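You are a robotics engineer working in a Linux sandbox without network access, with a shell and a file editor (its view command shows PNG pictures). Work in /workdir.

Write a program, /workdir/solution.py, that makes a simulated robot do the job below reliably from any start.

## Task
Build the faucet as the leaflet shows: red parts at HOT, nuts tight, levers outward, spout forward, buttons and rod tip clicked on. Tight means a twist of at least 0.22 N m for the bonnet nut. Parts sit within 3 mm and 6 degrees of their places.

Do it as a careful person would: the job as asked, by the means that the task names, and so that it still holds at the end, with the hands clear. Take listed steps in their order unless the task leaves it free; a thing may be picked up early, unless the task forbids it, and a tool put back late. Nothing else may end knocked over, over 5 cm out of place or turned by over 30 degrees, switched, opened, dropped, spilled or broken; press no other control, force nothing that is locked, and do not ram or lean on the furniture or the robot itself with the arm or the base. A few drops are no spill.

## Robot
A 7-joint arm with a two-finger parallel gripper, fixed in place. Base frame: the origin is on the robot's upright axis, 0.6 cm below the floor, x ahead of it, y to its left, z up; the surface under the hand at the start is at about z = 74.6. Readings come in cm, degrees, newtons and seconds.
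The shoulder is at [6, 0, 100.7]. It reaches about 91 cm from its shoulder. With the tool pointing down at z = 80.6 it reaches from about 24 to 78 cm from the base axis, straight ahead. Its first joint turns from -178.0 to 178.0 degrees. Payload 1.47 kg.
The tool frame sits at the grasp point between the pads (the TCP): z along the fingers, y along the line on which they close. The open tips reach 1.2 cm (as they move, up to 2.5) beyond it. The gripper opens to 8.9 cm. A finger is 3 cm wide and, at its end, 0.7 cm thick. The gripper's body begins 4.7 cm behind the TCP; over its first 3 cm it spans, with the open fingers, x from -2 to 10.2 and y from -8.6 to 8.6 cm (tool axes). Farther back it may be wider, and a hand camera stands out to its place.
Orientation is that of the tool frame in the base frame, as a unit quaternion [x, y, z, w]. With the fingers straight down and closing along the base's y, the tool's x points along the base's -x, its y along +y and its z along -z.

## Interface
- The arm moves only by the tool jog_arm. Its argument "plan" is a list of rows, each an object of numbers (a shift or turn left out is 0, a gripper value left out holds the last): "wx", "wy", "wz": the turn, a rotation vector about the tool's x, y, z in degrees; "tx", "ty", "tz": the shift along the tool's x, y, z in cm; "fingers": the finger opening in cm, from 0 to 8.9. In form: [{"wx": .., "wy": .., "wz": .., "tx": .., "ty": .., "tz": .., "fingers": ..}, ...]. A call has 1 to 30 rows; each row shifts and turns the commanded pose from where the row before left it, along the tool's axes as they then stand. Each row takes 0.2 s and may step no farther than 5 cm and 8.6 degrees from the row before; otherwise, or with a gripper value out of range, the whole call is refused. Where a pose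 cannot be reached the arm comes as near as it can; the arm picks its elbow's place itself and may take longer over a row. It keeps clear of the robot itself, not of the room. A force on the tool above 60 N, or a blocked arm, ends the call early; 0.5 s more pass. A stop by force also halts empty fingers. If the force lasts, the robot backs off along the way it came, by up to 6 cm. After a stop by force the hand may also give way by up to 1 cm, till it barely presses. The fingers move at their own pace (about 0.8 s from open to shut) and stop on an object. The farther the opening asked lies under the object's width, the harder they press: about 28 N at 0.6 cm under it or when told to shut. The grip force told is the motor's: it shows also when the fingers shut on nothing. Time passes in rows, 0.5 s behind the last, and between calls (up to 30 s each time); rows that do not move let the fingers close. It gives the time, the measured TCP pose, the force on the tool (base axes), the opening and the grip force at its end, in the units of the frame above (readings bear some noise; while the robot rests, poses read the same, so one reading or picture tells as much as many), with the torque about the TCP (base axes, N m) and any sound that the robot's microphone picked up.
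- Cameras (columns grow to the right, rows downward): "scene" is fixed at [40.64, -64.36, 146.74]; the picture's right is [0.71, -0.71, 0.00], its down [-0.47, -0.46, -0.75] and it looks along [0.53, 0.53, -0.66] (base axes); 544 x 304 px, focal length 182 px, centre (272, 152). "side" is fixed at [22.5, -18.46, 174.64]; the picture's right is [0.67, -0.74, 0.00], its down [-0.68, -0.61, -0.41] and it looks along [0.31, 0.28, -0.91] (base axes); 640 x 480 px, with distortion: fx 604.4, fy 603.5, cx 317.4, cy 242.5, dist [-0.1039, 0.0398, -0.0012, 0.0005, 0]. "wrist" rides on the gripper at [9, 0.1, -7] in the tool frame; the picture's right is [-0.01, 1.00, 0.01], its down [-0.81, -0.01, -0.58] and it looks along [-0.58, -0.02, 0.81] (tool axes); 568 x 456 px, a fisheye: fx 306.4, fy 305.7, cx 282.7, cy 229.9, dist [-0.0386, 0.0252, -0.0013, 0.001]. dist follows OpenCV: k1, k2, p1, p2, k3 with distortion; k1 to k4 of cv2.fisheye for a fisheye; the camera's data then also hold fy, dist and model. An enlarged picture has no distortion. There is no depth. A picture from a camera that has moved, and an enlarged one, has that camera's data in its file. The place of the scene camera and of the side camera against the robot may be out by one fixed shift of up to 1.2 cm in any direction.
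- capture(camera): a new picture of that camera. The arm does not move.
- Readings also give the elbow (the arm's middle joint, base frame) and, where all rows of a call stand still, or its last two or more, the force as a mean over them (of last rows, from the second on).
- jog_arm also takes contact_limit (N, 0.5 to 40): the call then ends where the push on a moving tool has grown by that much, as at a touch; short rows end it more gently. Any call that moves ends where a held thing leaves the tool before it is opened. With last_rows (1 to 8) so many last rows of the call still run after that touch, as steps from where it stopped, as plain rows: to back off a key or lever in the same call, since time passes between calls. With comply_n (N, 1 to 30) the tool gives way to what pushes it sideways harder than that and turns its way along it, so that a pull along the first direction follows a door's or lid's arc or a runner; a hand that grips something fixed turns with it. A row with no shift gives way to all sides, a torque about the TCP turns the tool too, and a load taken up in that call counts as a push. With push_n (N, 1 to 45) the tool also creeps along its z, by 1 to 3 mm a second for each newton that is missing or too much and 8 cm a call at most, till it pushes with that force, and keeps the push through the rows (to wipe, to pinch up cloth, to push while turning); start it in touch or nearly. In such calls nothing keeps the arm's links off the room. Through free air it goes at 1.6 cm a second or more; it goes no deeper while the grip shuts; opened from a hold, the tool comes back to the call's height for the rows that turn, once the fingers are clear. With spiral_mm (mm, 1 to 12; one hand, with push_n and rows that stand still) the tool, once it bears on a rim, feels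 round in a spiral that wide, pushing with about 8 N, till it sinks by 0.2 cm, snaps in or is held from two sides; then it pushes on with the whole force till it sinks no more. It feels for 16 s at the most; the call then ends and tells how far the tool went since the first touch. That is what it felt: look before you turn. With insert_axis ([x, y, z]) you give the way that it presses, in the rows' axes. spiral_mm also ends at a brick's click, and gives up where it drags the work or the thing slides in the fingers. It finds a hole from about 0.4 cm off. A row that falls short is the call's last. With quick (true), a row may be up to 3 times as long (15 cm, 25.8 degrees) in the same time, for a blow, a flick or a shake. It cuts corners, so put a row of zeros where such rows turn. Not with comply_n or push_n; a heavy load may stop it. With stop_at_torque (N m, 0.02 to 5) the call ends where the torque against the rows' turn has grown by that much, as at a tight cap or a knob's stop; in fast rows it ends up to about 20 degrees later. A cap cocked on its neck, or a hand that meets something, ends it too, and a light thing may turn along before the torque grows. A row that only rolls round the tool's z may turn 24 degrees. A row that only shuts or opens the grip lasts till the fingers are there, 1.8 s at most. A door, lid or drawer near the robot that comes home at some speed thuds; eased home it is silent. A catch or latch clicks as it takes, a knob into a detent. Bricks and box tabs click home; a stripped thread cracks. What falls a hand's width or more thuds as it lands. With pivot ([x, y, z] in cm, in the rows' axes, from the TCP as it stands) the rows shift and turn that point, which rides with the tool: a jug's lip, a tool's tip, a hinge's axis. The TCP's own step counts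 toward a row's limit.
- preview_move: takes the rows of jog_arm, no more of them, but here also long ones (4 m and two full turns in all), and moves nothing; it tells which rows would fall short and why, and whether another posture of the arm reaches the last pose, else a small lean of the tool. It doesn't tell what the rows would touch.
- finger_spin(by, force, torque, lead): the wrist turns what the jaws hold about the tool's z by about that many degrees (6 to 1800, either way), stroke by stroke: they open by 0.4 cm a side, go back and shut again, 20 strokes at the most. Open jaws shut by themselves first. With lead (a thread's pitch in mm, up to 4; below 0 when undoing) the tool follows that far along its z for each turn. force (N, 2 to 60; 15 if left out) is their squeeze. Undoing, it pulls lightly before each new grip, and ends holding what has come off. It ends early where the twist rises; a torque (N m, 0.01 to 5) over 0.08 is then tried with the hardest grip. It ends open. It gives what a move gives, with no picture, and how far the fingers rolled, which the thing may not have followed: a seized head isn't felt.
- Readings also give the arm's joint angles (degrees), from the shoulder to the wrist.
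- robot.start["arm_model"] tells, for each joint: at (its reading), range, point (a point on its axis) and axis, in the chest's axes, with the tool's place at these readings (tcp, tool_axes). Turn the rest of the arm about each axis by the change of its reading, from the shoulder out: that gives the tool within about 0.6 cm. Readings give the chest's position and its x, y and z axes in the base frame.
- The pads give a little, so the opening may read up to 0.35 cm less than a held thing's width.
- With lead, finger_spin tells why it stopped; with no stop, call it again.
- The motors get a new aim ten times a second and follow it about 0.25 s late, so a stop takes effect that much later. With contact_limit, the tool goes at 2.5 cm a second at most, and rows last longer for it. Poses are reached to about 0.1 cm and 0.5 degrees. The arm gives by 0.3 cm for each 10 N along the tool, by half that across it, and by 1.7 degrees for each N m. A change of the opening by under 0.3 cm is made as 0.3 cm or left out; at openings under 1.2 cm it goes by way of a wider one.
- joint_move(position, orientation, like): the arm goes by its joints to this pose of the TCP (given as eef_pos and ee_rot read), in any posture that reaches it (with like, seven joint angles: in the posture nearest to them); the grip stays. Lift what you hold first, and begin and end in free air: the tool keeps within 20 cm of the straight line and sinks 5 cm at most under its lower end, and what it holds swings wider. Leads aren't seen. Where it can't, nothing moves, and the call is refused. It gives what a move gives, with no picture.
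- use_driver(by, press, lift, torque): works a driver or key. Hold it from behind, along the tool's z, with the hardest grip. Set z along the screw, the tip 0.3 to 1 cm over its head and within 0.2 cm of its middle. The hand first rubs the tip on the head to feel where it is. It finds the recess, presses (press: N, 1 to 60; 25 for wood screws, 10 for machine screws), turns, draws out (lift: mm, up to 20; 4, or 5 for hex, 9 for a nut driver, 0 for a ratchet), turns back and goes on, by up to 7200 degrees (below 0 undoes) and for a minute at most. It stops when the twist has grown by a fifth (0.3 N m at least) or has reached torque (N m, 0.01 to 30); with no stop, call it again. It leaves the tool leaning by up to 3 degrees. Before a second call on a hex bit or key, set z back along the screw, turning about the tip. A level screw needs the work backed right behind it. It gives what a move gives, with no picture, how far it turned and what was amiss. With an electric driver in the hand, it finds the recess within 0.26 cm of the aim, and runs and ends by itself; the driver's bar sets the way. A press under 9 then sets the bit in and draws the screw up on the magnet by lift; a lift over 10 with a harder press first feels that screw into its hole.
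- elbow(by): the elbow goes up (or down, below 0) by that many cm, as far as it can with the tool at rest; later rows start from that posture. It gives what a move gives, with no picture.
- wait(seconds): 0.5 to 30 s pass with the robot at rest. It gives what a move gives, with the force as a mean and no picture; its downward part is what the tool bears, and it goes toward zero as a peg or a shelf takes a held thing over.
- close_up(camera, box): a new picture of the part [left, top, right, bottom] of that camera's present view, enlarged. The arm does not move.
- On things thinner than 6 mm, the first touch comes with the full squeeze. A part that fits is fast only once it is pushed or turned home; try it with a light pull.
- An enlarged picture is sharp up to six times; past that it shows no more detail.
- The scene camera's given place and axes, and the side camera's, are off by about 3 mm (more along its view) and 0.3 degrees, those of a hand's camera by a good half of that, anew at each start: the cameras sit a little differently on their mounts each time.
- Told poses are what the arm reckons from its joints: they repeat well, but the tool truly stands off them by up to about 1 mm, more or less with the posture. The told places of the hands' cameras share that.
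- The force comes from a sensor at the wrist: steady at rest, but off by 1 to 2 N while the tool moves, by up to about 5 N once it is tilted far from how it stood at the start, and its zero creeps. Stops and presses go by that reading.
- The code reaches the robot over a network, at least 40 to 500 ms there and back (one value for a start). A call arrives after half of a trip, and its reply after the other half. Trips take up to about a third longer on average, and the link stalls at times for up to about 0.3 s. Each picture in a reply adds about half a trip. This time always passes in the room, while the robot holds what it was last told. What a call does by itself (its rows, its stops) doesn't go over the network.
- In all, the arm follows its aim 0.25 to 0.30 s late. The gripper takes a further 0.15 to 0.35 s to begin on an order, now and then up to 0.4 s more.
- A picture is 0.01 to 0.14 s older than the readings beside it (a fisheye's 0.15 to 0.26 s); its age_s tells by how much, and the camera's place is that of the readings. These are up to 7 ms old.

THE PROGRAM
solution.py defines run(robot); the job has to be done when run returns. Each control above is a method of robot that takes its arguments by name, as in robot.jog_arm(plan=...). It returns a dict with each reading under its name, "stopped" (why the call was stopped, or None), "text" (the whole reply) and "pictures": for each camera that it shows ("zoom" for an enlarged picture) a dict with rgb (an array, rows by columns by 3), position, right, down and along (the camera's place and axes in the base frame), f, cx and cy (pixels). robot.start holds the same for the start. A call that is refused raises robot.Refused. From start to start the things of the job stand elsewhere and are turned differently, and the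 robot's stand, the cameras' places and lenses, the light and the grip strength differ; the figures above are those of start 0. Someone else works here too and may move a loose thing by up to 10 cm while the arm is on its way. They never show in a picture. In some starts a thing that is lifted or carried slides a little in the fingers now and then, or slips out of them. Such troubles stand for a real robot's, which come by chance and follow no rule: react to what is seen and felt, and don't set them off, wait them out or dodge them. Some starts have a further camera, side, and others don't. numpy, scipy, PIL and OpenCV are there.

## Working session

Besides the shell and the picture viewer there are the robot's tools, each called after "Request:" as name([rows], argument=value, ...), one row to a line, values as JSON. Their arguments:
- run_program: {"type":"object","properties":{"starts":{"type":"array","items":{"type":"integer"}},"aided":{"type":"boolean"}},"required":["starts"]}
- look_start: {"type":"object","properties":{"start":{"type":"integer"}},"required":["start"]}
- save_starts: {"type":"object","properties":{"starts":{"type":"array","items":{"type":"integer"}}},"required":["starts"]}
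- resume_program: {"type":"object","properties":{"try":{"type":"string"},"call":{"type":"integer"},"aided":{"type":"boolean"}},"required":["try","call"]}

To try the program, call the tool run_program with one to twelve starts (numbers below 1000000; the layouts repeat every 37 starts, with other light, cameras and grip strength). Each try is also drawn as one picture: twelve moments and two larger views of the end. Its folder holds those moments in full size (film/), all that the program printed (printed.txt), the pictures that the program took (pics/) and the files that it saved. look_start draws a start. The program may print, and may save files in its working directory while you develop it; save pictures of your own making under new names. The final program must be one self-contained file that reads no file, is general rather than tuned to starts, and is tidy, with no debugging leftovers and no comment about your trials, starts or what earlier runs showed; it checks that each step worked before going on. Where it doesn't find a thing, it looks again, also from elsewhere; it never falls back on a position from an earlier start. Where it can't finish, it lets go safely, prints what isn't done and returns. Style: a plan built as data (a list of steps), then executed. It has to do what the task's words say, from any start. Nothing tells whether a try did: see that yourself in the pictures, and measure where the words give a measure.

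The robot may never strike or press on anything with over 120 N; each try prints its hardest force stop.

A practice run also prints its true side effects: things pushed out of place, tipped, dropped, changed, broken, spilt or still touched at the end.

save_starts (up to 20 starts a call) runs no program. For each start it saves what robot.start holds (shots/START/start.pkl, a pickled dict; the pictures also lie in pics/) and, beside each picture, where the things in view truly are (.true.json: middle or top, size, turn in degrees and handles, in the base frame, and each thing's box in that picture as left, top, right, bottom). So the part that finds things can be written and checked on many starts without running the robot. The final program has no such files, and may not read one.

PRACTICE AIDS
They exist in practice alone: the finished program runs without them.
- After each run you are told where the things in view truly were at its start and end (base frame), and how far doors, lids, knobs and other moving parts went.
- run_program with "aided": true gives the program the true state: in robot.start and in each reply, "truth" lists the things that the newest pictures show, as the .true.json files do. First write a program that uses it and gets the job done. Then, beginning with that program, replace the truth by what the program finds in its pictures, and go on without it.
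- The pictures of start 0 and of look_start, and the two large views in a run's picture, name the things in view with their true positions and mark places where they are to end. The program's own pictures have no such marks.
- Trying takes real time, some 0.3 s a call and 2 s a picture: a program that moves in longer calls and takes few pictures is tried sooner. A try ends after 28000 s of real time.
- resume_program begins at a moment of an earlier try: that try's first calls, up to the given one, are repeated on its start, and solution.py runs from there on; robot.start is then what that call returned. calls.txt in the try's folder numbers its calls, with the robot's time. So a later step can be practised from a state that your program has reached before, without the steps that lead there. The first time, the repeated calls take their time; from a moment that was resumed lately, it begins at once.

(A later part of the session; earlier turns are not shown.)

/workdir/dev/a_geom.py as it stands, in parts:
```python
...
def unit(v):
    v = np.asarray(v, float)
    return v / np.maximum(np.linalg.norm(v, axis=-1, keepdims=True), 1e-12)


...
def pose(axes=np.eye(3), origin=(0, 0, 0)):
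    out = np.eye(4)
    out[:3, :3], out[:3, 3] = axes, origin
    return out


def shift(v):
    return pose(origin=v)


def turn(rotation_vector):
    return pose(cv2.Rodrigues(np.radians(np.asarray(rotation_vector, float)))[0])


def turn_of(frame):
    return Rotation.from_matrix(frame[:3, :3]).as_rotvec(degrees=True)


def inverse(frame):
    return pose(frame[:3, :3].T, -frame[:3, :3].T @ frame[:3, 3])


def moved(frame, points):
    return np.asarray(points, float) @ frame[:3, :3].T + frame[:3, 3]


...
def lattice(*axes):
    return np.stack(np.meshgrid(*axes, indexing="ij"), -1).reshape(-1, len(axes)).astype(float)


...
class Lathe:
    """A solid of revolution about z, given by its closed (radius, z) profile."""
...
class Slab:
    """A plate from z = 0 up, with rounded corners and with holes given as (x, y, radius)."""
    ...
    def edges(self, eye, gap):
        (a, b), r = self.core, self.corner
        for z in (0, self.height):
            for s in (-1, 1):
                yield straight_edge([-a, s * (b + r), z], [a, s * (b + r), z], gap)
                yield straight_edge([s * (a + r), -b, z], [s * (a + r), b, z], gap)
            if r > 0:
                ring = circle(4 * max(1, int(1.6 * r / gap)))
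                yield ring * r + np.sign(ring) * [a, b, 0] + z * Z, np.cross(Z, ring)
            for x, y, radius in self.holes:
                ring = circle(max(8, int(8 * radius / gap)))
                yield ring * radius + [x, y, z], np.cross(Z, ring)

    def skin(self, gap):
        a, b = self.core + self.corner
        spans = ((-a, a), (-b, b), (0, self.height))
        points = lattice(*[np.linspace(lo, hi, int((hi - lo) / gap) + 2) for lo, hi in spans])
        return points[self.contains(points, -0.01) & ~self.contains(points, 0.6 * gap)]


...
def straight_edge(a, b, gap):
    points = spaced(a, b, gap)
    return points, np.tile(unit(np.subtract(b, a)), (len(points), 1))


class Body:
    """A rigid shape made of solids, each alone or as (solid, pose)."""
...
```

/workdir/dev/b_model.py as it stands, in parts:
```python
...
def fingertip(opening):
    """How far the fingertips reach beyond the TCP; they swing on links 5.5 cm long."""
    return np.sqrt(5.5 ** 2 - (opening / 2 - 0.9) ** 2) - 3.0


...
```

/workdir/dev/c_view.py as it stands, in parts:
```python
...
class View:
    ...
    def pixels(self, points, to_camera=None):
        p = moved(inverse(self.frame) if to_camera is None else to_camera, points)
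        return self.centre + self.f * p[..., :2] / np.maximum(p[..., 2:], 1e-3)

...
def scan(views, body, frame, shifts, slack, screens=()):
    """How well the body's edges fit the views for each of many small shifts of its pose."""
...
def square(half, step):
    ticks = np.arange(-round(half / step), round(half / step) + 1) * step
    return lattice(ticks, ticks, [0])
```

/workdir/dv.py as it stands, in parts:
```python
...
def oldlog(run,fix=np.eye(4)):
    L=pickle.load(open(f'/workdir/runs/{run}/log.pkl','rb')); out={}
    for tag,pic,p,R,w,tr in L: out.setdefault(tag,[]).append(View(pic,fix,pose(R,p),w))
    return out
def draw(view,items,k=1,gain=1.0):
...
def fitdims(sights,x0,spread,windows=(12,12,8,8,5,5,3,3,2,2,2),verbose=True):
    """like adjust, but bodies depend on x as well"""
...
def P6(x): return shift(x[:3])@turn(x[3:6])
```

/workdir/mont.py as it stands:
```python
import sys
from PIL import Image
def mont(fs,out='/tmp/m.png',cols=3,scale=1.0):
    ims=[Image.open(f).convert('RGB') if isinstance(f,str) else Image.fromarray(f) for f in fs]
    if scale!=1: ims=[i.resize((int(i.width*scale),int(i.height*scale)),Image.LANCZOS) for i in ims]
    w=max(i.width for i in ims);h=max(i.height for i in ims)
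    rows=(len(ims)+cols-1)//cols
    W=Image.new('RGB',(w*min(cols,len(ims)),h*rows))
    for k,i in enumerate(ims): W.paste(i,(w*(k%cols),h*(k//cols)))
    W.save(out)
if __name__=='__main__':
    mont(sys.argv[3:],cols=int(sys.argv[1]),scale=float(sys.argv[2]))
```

View /tmp/m.png

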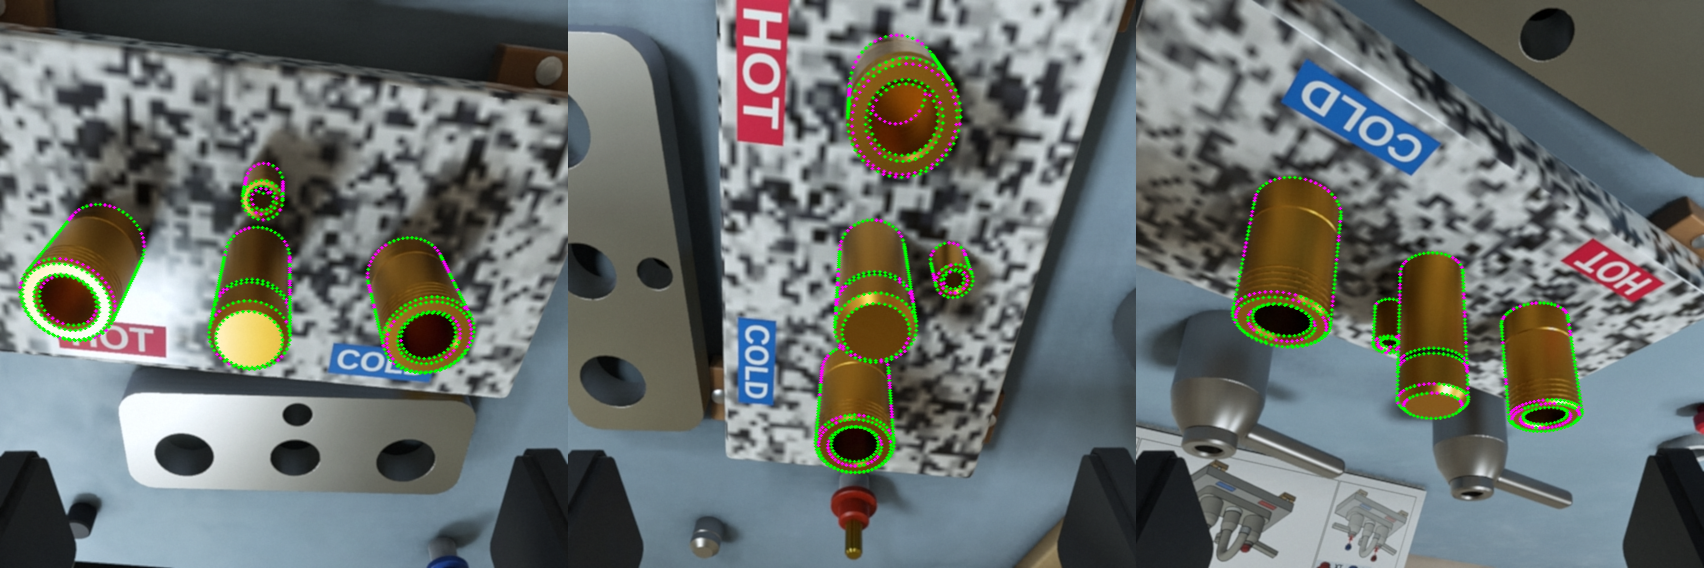

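```bash
cd /workdir; cat > /tmp/t.py <<'EOF'
from dv import *
import dv
L=oldlog('008_start0'); L7=oldlog('007_start0')
def base(d):
    sp,h,r,c,rb,cb,H,R,C,gx,gh,gr,gb,oz,gc=d
    post=Lathe([(0,0),(r,0),(r,h-c),(r-c,h),(rb+cb,h),(rb,h-cb),(rb,1),(0,1)],[6])
    mid=Lathe([(0,0),(R,0),(R,oz-.09),(R,oz+.09),(R,H-C),(R-C,H),(0,H)])
    g=Lathe([(0,0),(gr,0),(gr,gh),(gb+gc,gh),(gb,gh-gc),(gb,.1),(0,.1)],[5])
    return Body((post,shift(sp*Y)),(post,shift(-sp*Y)),mid,(g,shift(gx*X)))
def plate(d,sp,gx):
    ox,c,r1,r2,r3=d
    return Body((Slab((5.8,15.6,1.8),c,[(-ox,sp,r1),(-ox,-sp,r1),(-ox,0,r2),(gx-ox,0,r3)]),shift(ox*X)))
d0=[5.138,4.176,1.302,0.099,0.784,0.106,5.177,1.1,0.202,2.604,1.648,0.588,0.321,3.843,0.099]
def sights(x):
    b=base(x[12:27]); fr=P6(x[:6]); fix=P6(x[6:12])
    p=plate(x[33:38],x[12],x[21])
    return [(v,b,v.frame@inverse(v.told@fix)@fr,()) for v in L['base']]+[(v,p,v.frame@inverse(v.told@fix)@P6(x[27:33]),()) for v in L['cover plate']]
x=np.r_[47.515,11.488,77.7,0,0,2.954,0.091,-0.163,-0.181,0.043,-0.322,0.16,d0,37.4,8.42,74.6,0,0,8,.6,1.5,1.4,1.2,.7]
x=fitdims(sights,x,np.r_[np.zeros(27),.3,.3,.1,0,0,1,np.ones(5)*.2])
x=fitdims(sights,x,np.r_[.3,.3,.3,0,0,1,.2,.2,.2,.2,.2,.2,np.ones(15)*.1,.3,.3,.1,0,0,1,np.ones(5)*.2],(6,6,4,4,3,3,2,2,2,2))
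print(x[:6],x[6:12],x[12:27],x[27:33],x[33:],sep='\n')
S=sights(x)
fix=P6(x[6:12]); np.save('/tmp/fix0.npy',fix)
ims=[draw(S[8][0],[S[8][1:]])]
L=oldlog('008_start0',fix)
# finger corners
v=L['fingers'][1]; cam=inverse(v.tool)@v.frame; print(cam,v.opening)
def onx(uv,x):
    d=cam[:3,:3]@np.r_[(np.array(uv)-v.centre)/v.f,1]; return cam[:3,3]+d*(x-cam[0,3])/d[0]
for X0 in (1.4,1.6):
  print(X0,[onx((a-1136,b),X0) for a,b in [(1282,111),(1323,111),(1511,110),(1551,110),(1231,364),(1286,364),(1536,364),(1592,364),(1339,122),(1496,121)]])
def handle(d):
    h1,r2,h2,r3,H,c,rb,cb,ang,z0,ln,wd,th=d
    hub=Lathe([(1.8,0),(2.15,0),(2.15,h1),(r2,h2),(r3,h2),(r3,H-c),(r3-c,H),(rb+cb,H),(rb,H-cb),(rb,H-.8),(0,H-.8),(0,3),(1.8,3)],[9])
    return Body(hub,(Slab((ln,wd,th),.2),shift(z0*Z)@turn(-ang*Y)@shift([ln/2+1,0,-th/2])))
def sights(x):
    b=handle(x[6:]); return [(v,b,P6(x[:6]),()) for v in L['faucet handle']]+[(v,b,P6(x[:6]),()) for v in L['base'][6:]]
x=np.r_[57.66,23.0,74.6,0,0,98,3.7,1.4,5.5,1.2,6.3,.12,.58,.1,8,4.9,6.2,1.2,.7]
x=fitdims(sights,x,np.r_[.2,.2,0,0,0,1,.3,.2,.3,.1,.2,.05,.05,.03,4,.3,.2,.1,.2],(16,16,12,12,8,8,5,5,3,3,2,2,2))
print(x)
S=sights(x)
mont(ims+[draw(S[i][0],[S[i][1:]]) for i in (1,2)]+[draw(S[3][0],[S[3][1:]],3)[1100:1668,800:1368]],cols=4,scale=.85)
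EOF
./py /tmp/t.py
```

```text
hits [0.65 0.58 0.65 0.62 0.52 0.58 0.6  0.82 0.84 0.78] rms [0.57 0.61 0.59 0.55 0.55 0.59 0.62 0.52 0.46 0.53]
hits [0.64 0.58 0.65 0.62 0.53 0.58 0.61 0.87 0.88 0.84] rms [0.57 0.6  0.59 0.56 0.55 0.6  0.64 0.36 0.37 0.43]
[47.523 11.476 77.7    0.     0.     2.337]
[ 0.19  -0.157 -0.059  0.116 -0.682  0.66 ]
[5.105 4.155 1.294 0.098 0.779 0.105 5.154 1.094 0.201 2.589 1.581 0.59  0.308 3.829 0.007]
[37.304  8.408 74.684  0.     0.     6.977]
[0.711 1.258 1.341 1.135 0.63 ]
[[-0.028 -0.813 -0.582  9.137]
 [ 1.    -0.016 -0.026  0.384]
 [ 0.012 -0.582  0.813 -6.926]
 [ 0.     0.     0.     1.   ]] 2.01
1.4 [array([ 1.4  , -1.748,  2.475]), array([ 1.4  , -1.214,  2.464]), array([1.4  , 1.206, 2.431]), array([1.4  , 1.716, 2.419]), array([ 1.4  , -1.735, -1.343]), array([ 1.4  , -1.202, -1.348]), array([ 1.4  ,  1.196, -1.368]), array([ 1.4  ,  1.727, -1.372]), array([ 1.4  , -0.989,  2.24 ]), array([1.4  , 1.003, 2.217])]
1.6 [array([ 1.6  , -1.692,  2.232]), array([ 1.6  , -1.173,  2.221]), array([1.6  , 1.184, 2.189]), array([1.6  , 1.681, 2.178]), array([ 1.6  , -1.68 , -1.488]), array([ 1.6  , -1.161, -1.492]), array([ 1.6  ,  1.175, -1.511]), array([ 1.6  ,  1.692, -1.516]), array([ 1.6  , -0.953,  2.003]), array([1.6  , 0.987, 1.981])]
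hits [0.63 0.6  0.56 0.36] rms [0.64 0.53 0.75 0.79]
[57.583 22.927 74.6    0.     0.    96.426  3.724  1.307  5.718  1.205  6.382  0.103  0.615  0.107  6.09   4.901  6.141  1.195  0.766]
```

View /tmp/m.png

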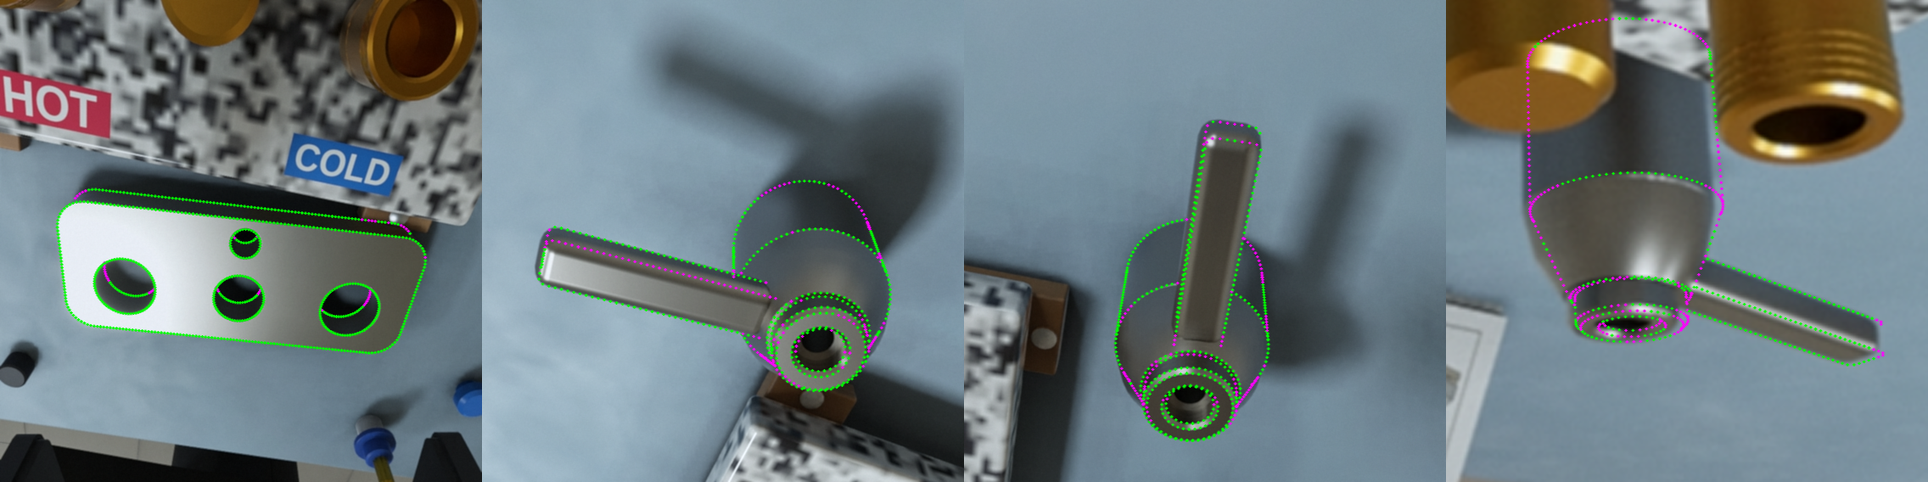

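```bash
cd /workdir; cat > /tmp/t.py <<'EOF'
from dv import *
L=oldlog('008_start0'); L7=oldlog('007_start0')
allv=[v for l in (L,L7) for k,vs in l.items() for v in vs if v.size[0]==568]
M=np.array([inverse(v.tool)@v.told for v in allv]); M0=pose(Rotation.from_matrix(M[:,:3,:3]).mean().as_matrix(),M[:,:3,3].mean(0))
print(M0); print('mount scatter',np.std([np.r_[m[:3,3],turn_of(inverse(M0)@m)] for m in M],0))
for v in allv: v.tool=v.told@inverse(M0)
def base(d):
    sp,h,r,c,rb,cb,H,R,C,gx,gh,gr,gb,oz,gc=d
    post=Lathe([(0,0),(r,0),(r,h-c),(r-c,h),(rb+cb,h),(rb,h-cb),(rb,1),(0,1)],[6])
    mid=Lathe([(0,0),(R,0),(R,oz-.09),(R,oz+.09),(R,H-C),(R-C,H),(0,H)])
    g=Lathe([(0,0),(gr,0),(gr,gh),(gb+gc,gh),(gb,gh-gc),(gb,.1),(0,.1)],[5])
    return Body((post,shift(sp*Y)),(post,shift(-sp*Y)),mid,(g,shift(gx*X)))
def plate(d,sp,gx):
    ox,c,r1,r2,r3=d
    return Body((Slab((5.8,15.6,1.8),c,[(-ox,sp,r1),(-ox,-sp,r1),(-ox,0,r2),(gx-ox,0,r3)]),shift(ox*X)))
def fingers(w,d):
    W,Ln,c,t,pw,pl,pc,pt,y1,y2=d; z=fingertip(w); out=[]
    for s in (0,180):
        F=turn(s*Z)@shift([0,w/2,z])@turn(-90*X)
        out+=[(Slab((W,Ln,y2-y1),c),F@shift([0,Ln/2-t,y1])),(Slab((pw,pl,y1),pc),F@shift([0,pl/2-pt,0]))]
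    return Body(*out,gap=.1)
fv=L['fingers']+[L7[k][0] for k in L7 if k.endswith('held')]
for v in fv: v.shows=lambda p,v=v:((v.pixels(p)>3)&(v.pixels(p)<564)).all(1)&(moved(inverse(v.tool),p)[:,2]>-.8)
d0=[5.105,4.155,1.294,0.098,0.779,0.105,5.154,1.094,0.201,2.589,1.65,0.59,0.32,3.829,0.1]
def sights(x):
    b=base(x[12:27]); fr=P6(x[:6]); fix=P6(x[6:12])
    p=plate(x[33:38],x[12],x[21]); G=lambda v:v.frame@inverse(v.told@fix)
    return [(v,b,G(v)@fr,()) for v in L['base']]+[(v,p,G(v)@P6(x[27:33]),()) for v in L['cover plate']]+[(v,fingers(v.opening,x[38:]),G(v)@v.tool,()) for v in fv]
x=np.r_[47.515,11.488,77.7,0,0,2.954,0.091,-0.163,-0.06,0.043,-0.322,0.16,d0,37.304,8.408,74.684,0,0,7.6,0.711,1.258,1.341,1.135,0.63, 3.2,3.9,.4,-.05,2.95,3.6,.3,-.15,.2,.7]
x=fitdims(sights,x,np.r_[.3,.3,.3,0,0,1,.2,.2,.2,.2,.2,.2,np.ones(14)*.1,0,.3,.3,.1,0,0,1,np.ones(5)*.2,.1,0,.1,.1,.1,0,.1,.1,.02,.02],(6,6,4,4,3,3,2,2,2,2))
print(x[:6],x[6:12],x[12:27],x[27:33],x[33:38],x[38:],sep='\n')
S=sights(x)
fix=P6(x[6:12]); np.save('/tmp/fix0.npy',fix)
mont([draw(S[i][0],[S[i][1:]],1,2) for i in (10,11,15)])
EOF
./py /tmp/t.py
```

```text
[[-0.012 -0.813 -0.582  8.966]
 [ 1.    -0.005 -0.014  0.207]
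 [ 0.008 -0.582  0.813 -7.   ]
 [ 0.     0.     0.     1.   ]]
mount scatter [0.013 0.018 0.016 0.067 0.051 0.043]
hits [0.64 0.59 0.65 0.62 0.53 0.57 0.61 0.87 0.86 0.8  0.47 0.43 0.43 0.18 0.38 0.43 0.36 0.39] rms [0.58 0.62 0.59 0.55 0.54 0.6  0.62 0.37 0.43 0.5  0.93 0.7  0.63 1.   0.78 0.83 0.79 0.79]
[47.515 11.482 77.701  0.     0.     2.819]
[ 0.111 -0.169 -0.087  0.068 -0.399  0.275]
[5.112 4.159 1.296 0.098 0.78  0.106 5.156 1.095 0.201 2.591 1.637 0.587 0.319 3.829 0.1  ]
[37.313  8.401 74.701  0.     0.     7.442]
[0.712 1.244 1.341 1.135 0.63 ]
[ 3.339  3.9    0.342 -0.194  3.122  3.6    0.354 -0.197  0.138  0.636]
```

View /tmp/m.png

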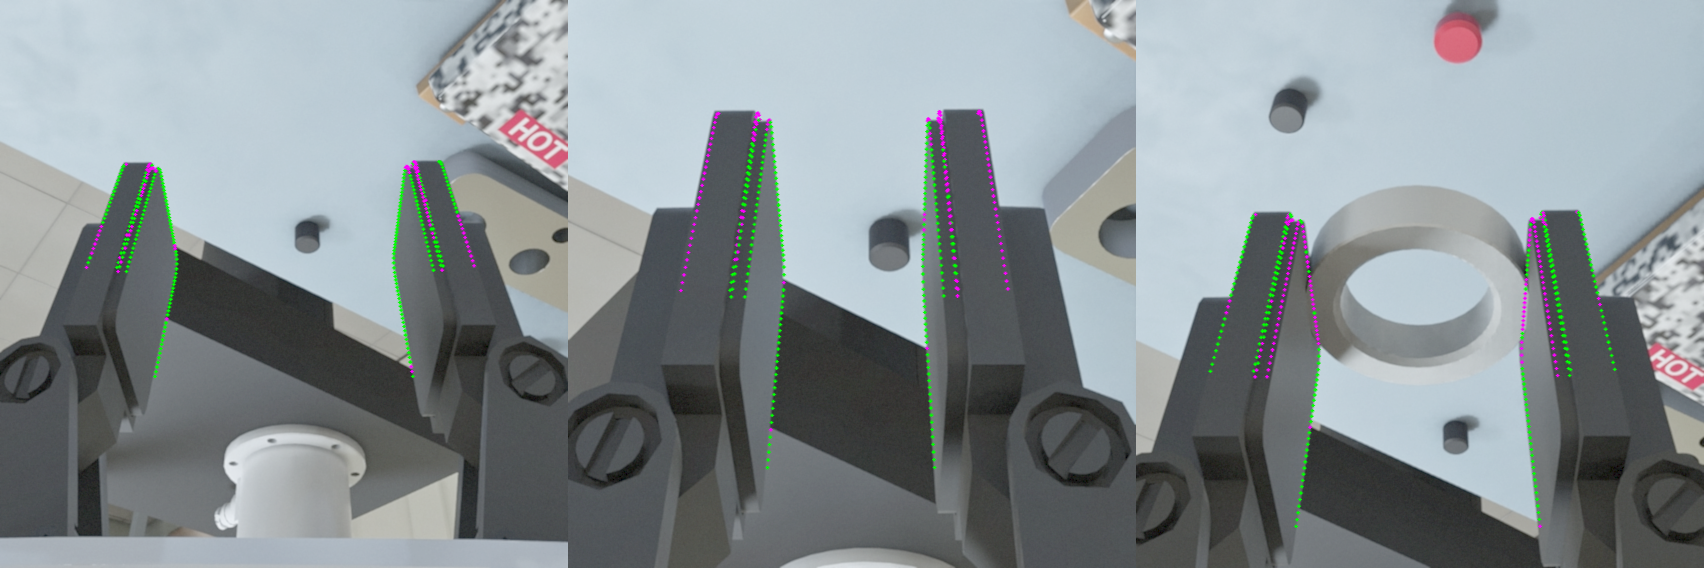

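```bash
cd /workdir; python3 - <<'EOF'
s=open('dev/a_geom.py').read()
s=s.replace("""                yield ring * radius + [x, y, z], np.cross(Z, ring)
""","""                yield ring * radius + [x, y, z], np.cross(Z, ring)
        for signs in lattice((-1, 1), (-1, 1), [0]):
            centre = signs * [a, b, 0]
            for side in (-1, 1):
                out = side * unit(np.cross(Z, eye - centre))
                if (out * signs >= 0).all():
                    yield straight_edge(centre + r * out, centre + r * out + self.height * Z, gap / 2)
""")
open('dev/a_geom.py','w').write(s)
s=open('/tmp/t.py').read()
s=s.replace("3.2,3.9,.4,-.05,2.95,3.6,.3,-.15,.2,.7]","3.2,3.9,.4,-.1,2.95,3.6,.3,-.2,.19,.69]").replace(",.1,0,.1,.1,.1,0,.1,.1,.02,.02]",",0,0,.05,.1,0.02,0,.05,.1,.02,.02]").replace("print(M0); ","")
s=s.replace("(6,6,4,4,3,3,2,2,2,2))","(6,6,4,4,3,3,3,3,3,2,2,2,2))")
s=s[:s.index('mont(')]+'''
ims=[draw(S[i][0],[S[i][1:]],1,2) for i in (11,15)]
for v in allv: v.frame=v.told@fix
P={
'valve seat':((42.2,38.9),lambda d:[(0,0),(d[0]-d[1],0),(d[0],d[1]),(d[0],d[3]-d[4]),(d[0]-d[2],d[3]),(0,d[3])],[.74,.12,.1,1.4,.1]),
'hot cartridge':((49.2,-2.5),lambda d:[(0,0),(d[0]-.12,0),(d[0],.12),(d[0],d[1]),(d[2],d[1]),(d[2],d[3]-.06),(d[2]-.06,d[3]),(d[4],d[3]),(d[4],d[5]-.06),(d[4]-.06,d[5]),(d[6],d[5]),(d[6],d[7]-.1),(d[8],d[7]),(0,d[7])],[.75,1.6,1.15,2.05,.72,2.95,.4,4.75,.3]),
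'bonnet nut':((46.2,-15.9),lambda d:[(1.35,0),(d[0],0),(d[0],d[1]),(d[2],d[3]),(d[4]+.05,d[3]),(d[4],d[3]-.05),(d[4],d[5]),(1.35,d[5])],[1.66,1.45,1.55,1.6,.77,1.2]),
'spout ring':((53.3,40.6),lambda d:[(d[1]+.1,0),(d[0],0),(d[0],d[2]),(d[1]+d[3],d[2]),(d[1],d[2]-d[3]),(d[1],.1)],[1.67,1.13,.9,.1]),
'hot index button':((49.5,35.7),lambda d:[(0,0),(d[0]-.1,0),(d[0],.1),(d[0],d[1]),(d[2],d[1]),(d[2],d[3]),(d[4],d[5]),(0,d[5])],[.57,.7,.95,1.4,.75,1.6]),
'lift rod tip':((41.9,-7.5),lambda d:[(.4,0),(d[0],0),(d[0],d[1]),(d[0],d[2]),(d[0],d[3]),(d[4],d[5]),(0,d[5]),(0,1),(.4,1)],[.8,.85,1.,1.45,.5,1.8])}
for k,(xy,f,d) in P.items():
    a,b=L7[k+' table'][0],L7[k+' held'][0]; del b.shows
    def sights(x):
        B=Body(Lathe(f(x[3:])),gap=.1); T=shift(x[:3]); return [(a,B,T,()),(b,B,b.tool@shift([1,0,1]*moved(inverse(a.tool),x[:3]))@turn(180*X),())]
    B=Body(Lathe(f(d)),gap=.1); sh=square(.2,.02); T=shift([*xy,74.65]); s=scan([a],B,T,sh,.03); 
    x=fitdims(sights,np.r_[T[:3,3]+sh[s.argmax()],d],np.r_[.1,.1,.05,np.ones(len(d))*.05],(10,10,6,6,4,4,3,3,2,2))
    print(k,s.max(),x); ims.append(draw(a,[sights(x)[0][1:]],1,1.5))
mont(ims,cols=4,scale=.75)
'''
open('/tmp/t.py','w').write(s)
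EOF
./py /tmp/t.py
```

```text
mount scatter [0.013 0.018 0.016 0.067 0.051 0.043]
hits [0.65 0.58 0.65 0.62 0.52 0.57 0.61 0.87 0.84 0.82 0.52 0.47 0.47 0.18 0.36 0.41 0.4  0.41] rms [0.58 0.62 0.58 0.56 0.55 0.61 0.61 0.36 0.43 0.48 0.58 0.6  0.62 0.89 0.9  0.75 0.74 0.76]
[47.515 11.48  77.701  0.     0.     2.742]
[ 0.123 -0.16  -0.066  0.105 -0.445  0.339]
[5.106 4.157 1.294 0.099 0.779 0.106 5.155 1.094 0.201 2.589 1.636 0.586 0.319 3.829 0.1  ]
[37.31   8.404 74.693  0.     0.     7.366]
[0.712 1.261 1.34  1.135 0.629]
[ 3.2    3.9    0.31  -0.095  3.017  3.6    0.322 -0.184  0.145  0.648]
hits [0.7  0.42] rms [0.48 0.81]
valve seat 0.6341503267973857 [42.102 38.756 74.655  0.76   0.008  0.099  1.341  0.104]
hits [0.63 0.23] rms [0.61 0.96]
hot cartridge 0.5281119465329992 [49.186 -2.465 74.648  0.765  1.623  1.162  1.971  0.734  2.989  0.395  4.769  0.307]
hits [0.61 0.57] rms [0.57 0.69]
bonnet nut 0.4212826797385621 [ 46.233 -15.907  74.725   1.679   1.45    1.593   1.529   0.774   1.255]
hits [0.75 0.75] rms [0.47 0.55]
spout ring 0.6467881944444445 [53.375 40.699 74.809  1.655  1.13   0.898  0.101]
hits [0.81 0.54] rms [0.44 0.69]
hot index button 0.7013961605584642 [49.43  35.699 74.664  0.596  0.749  0.948  1.411  0.752  1.618]
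hits [0.74 0.45] rms [0.41 0.76]
lift rod tip 0.6711028192371477 [41.865 -7.473 74.651  0.804  0.85   1.014  1.48   0.507  1.781]
```

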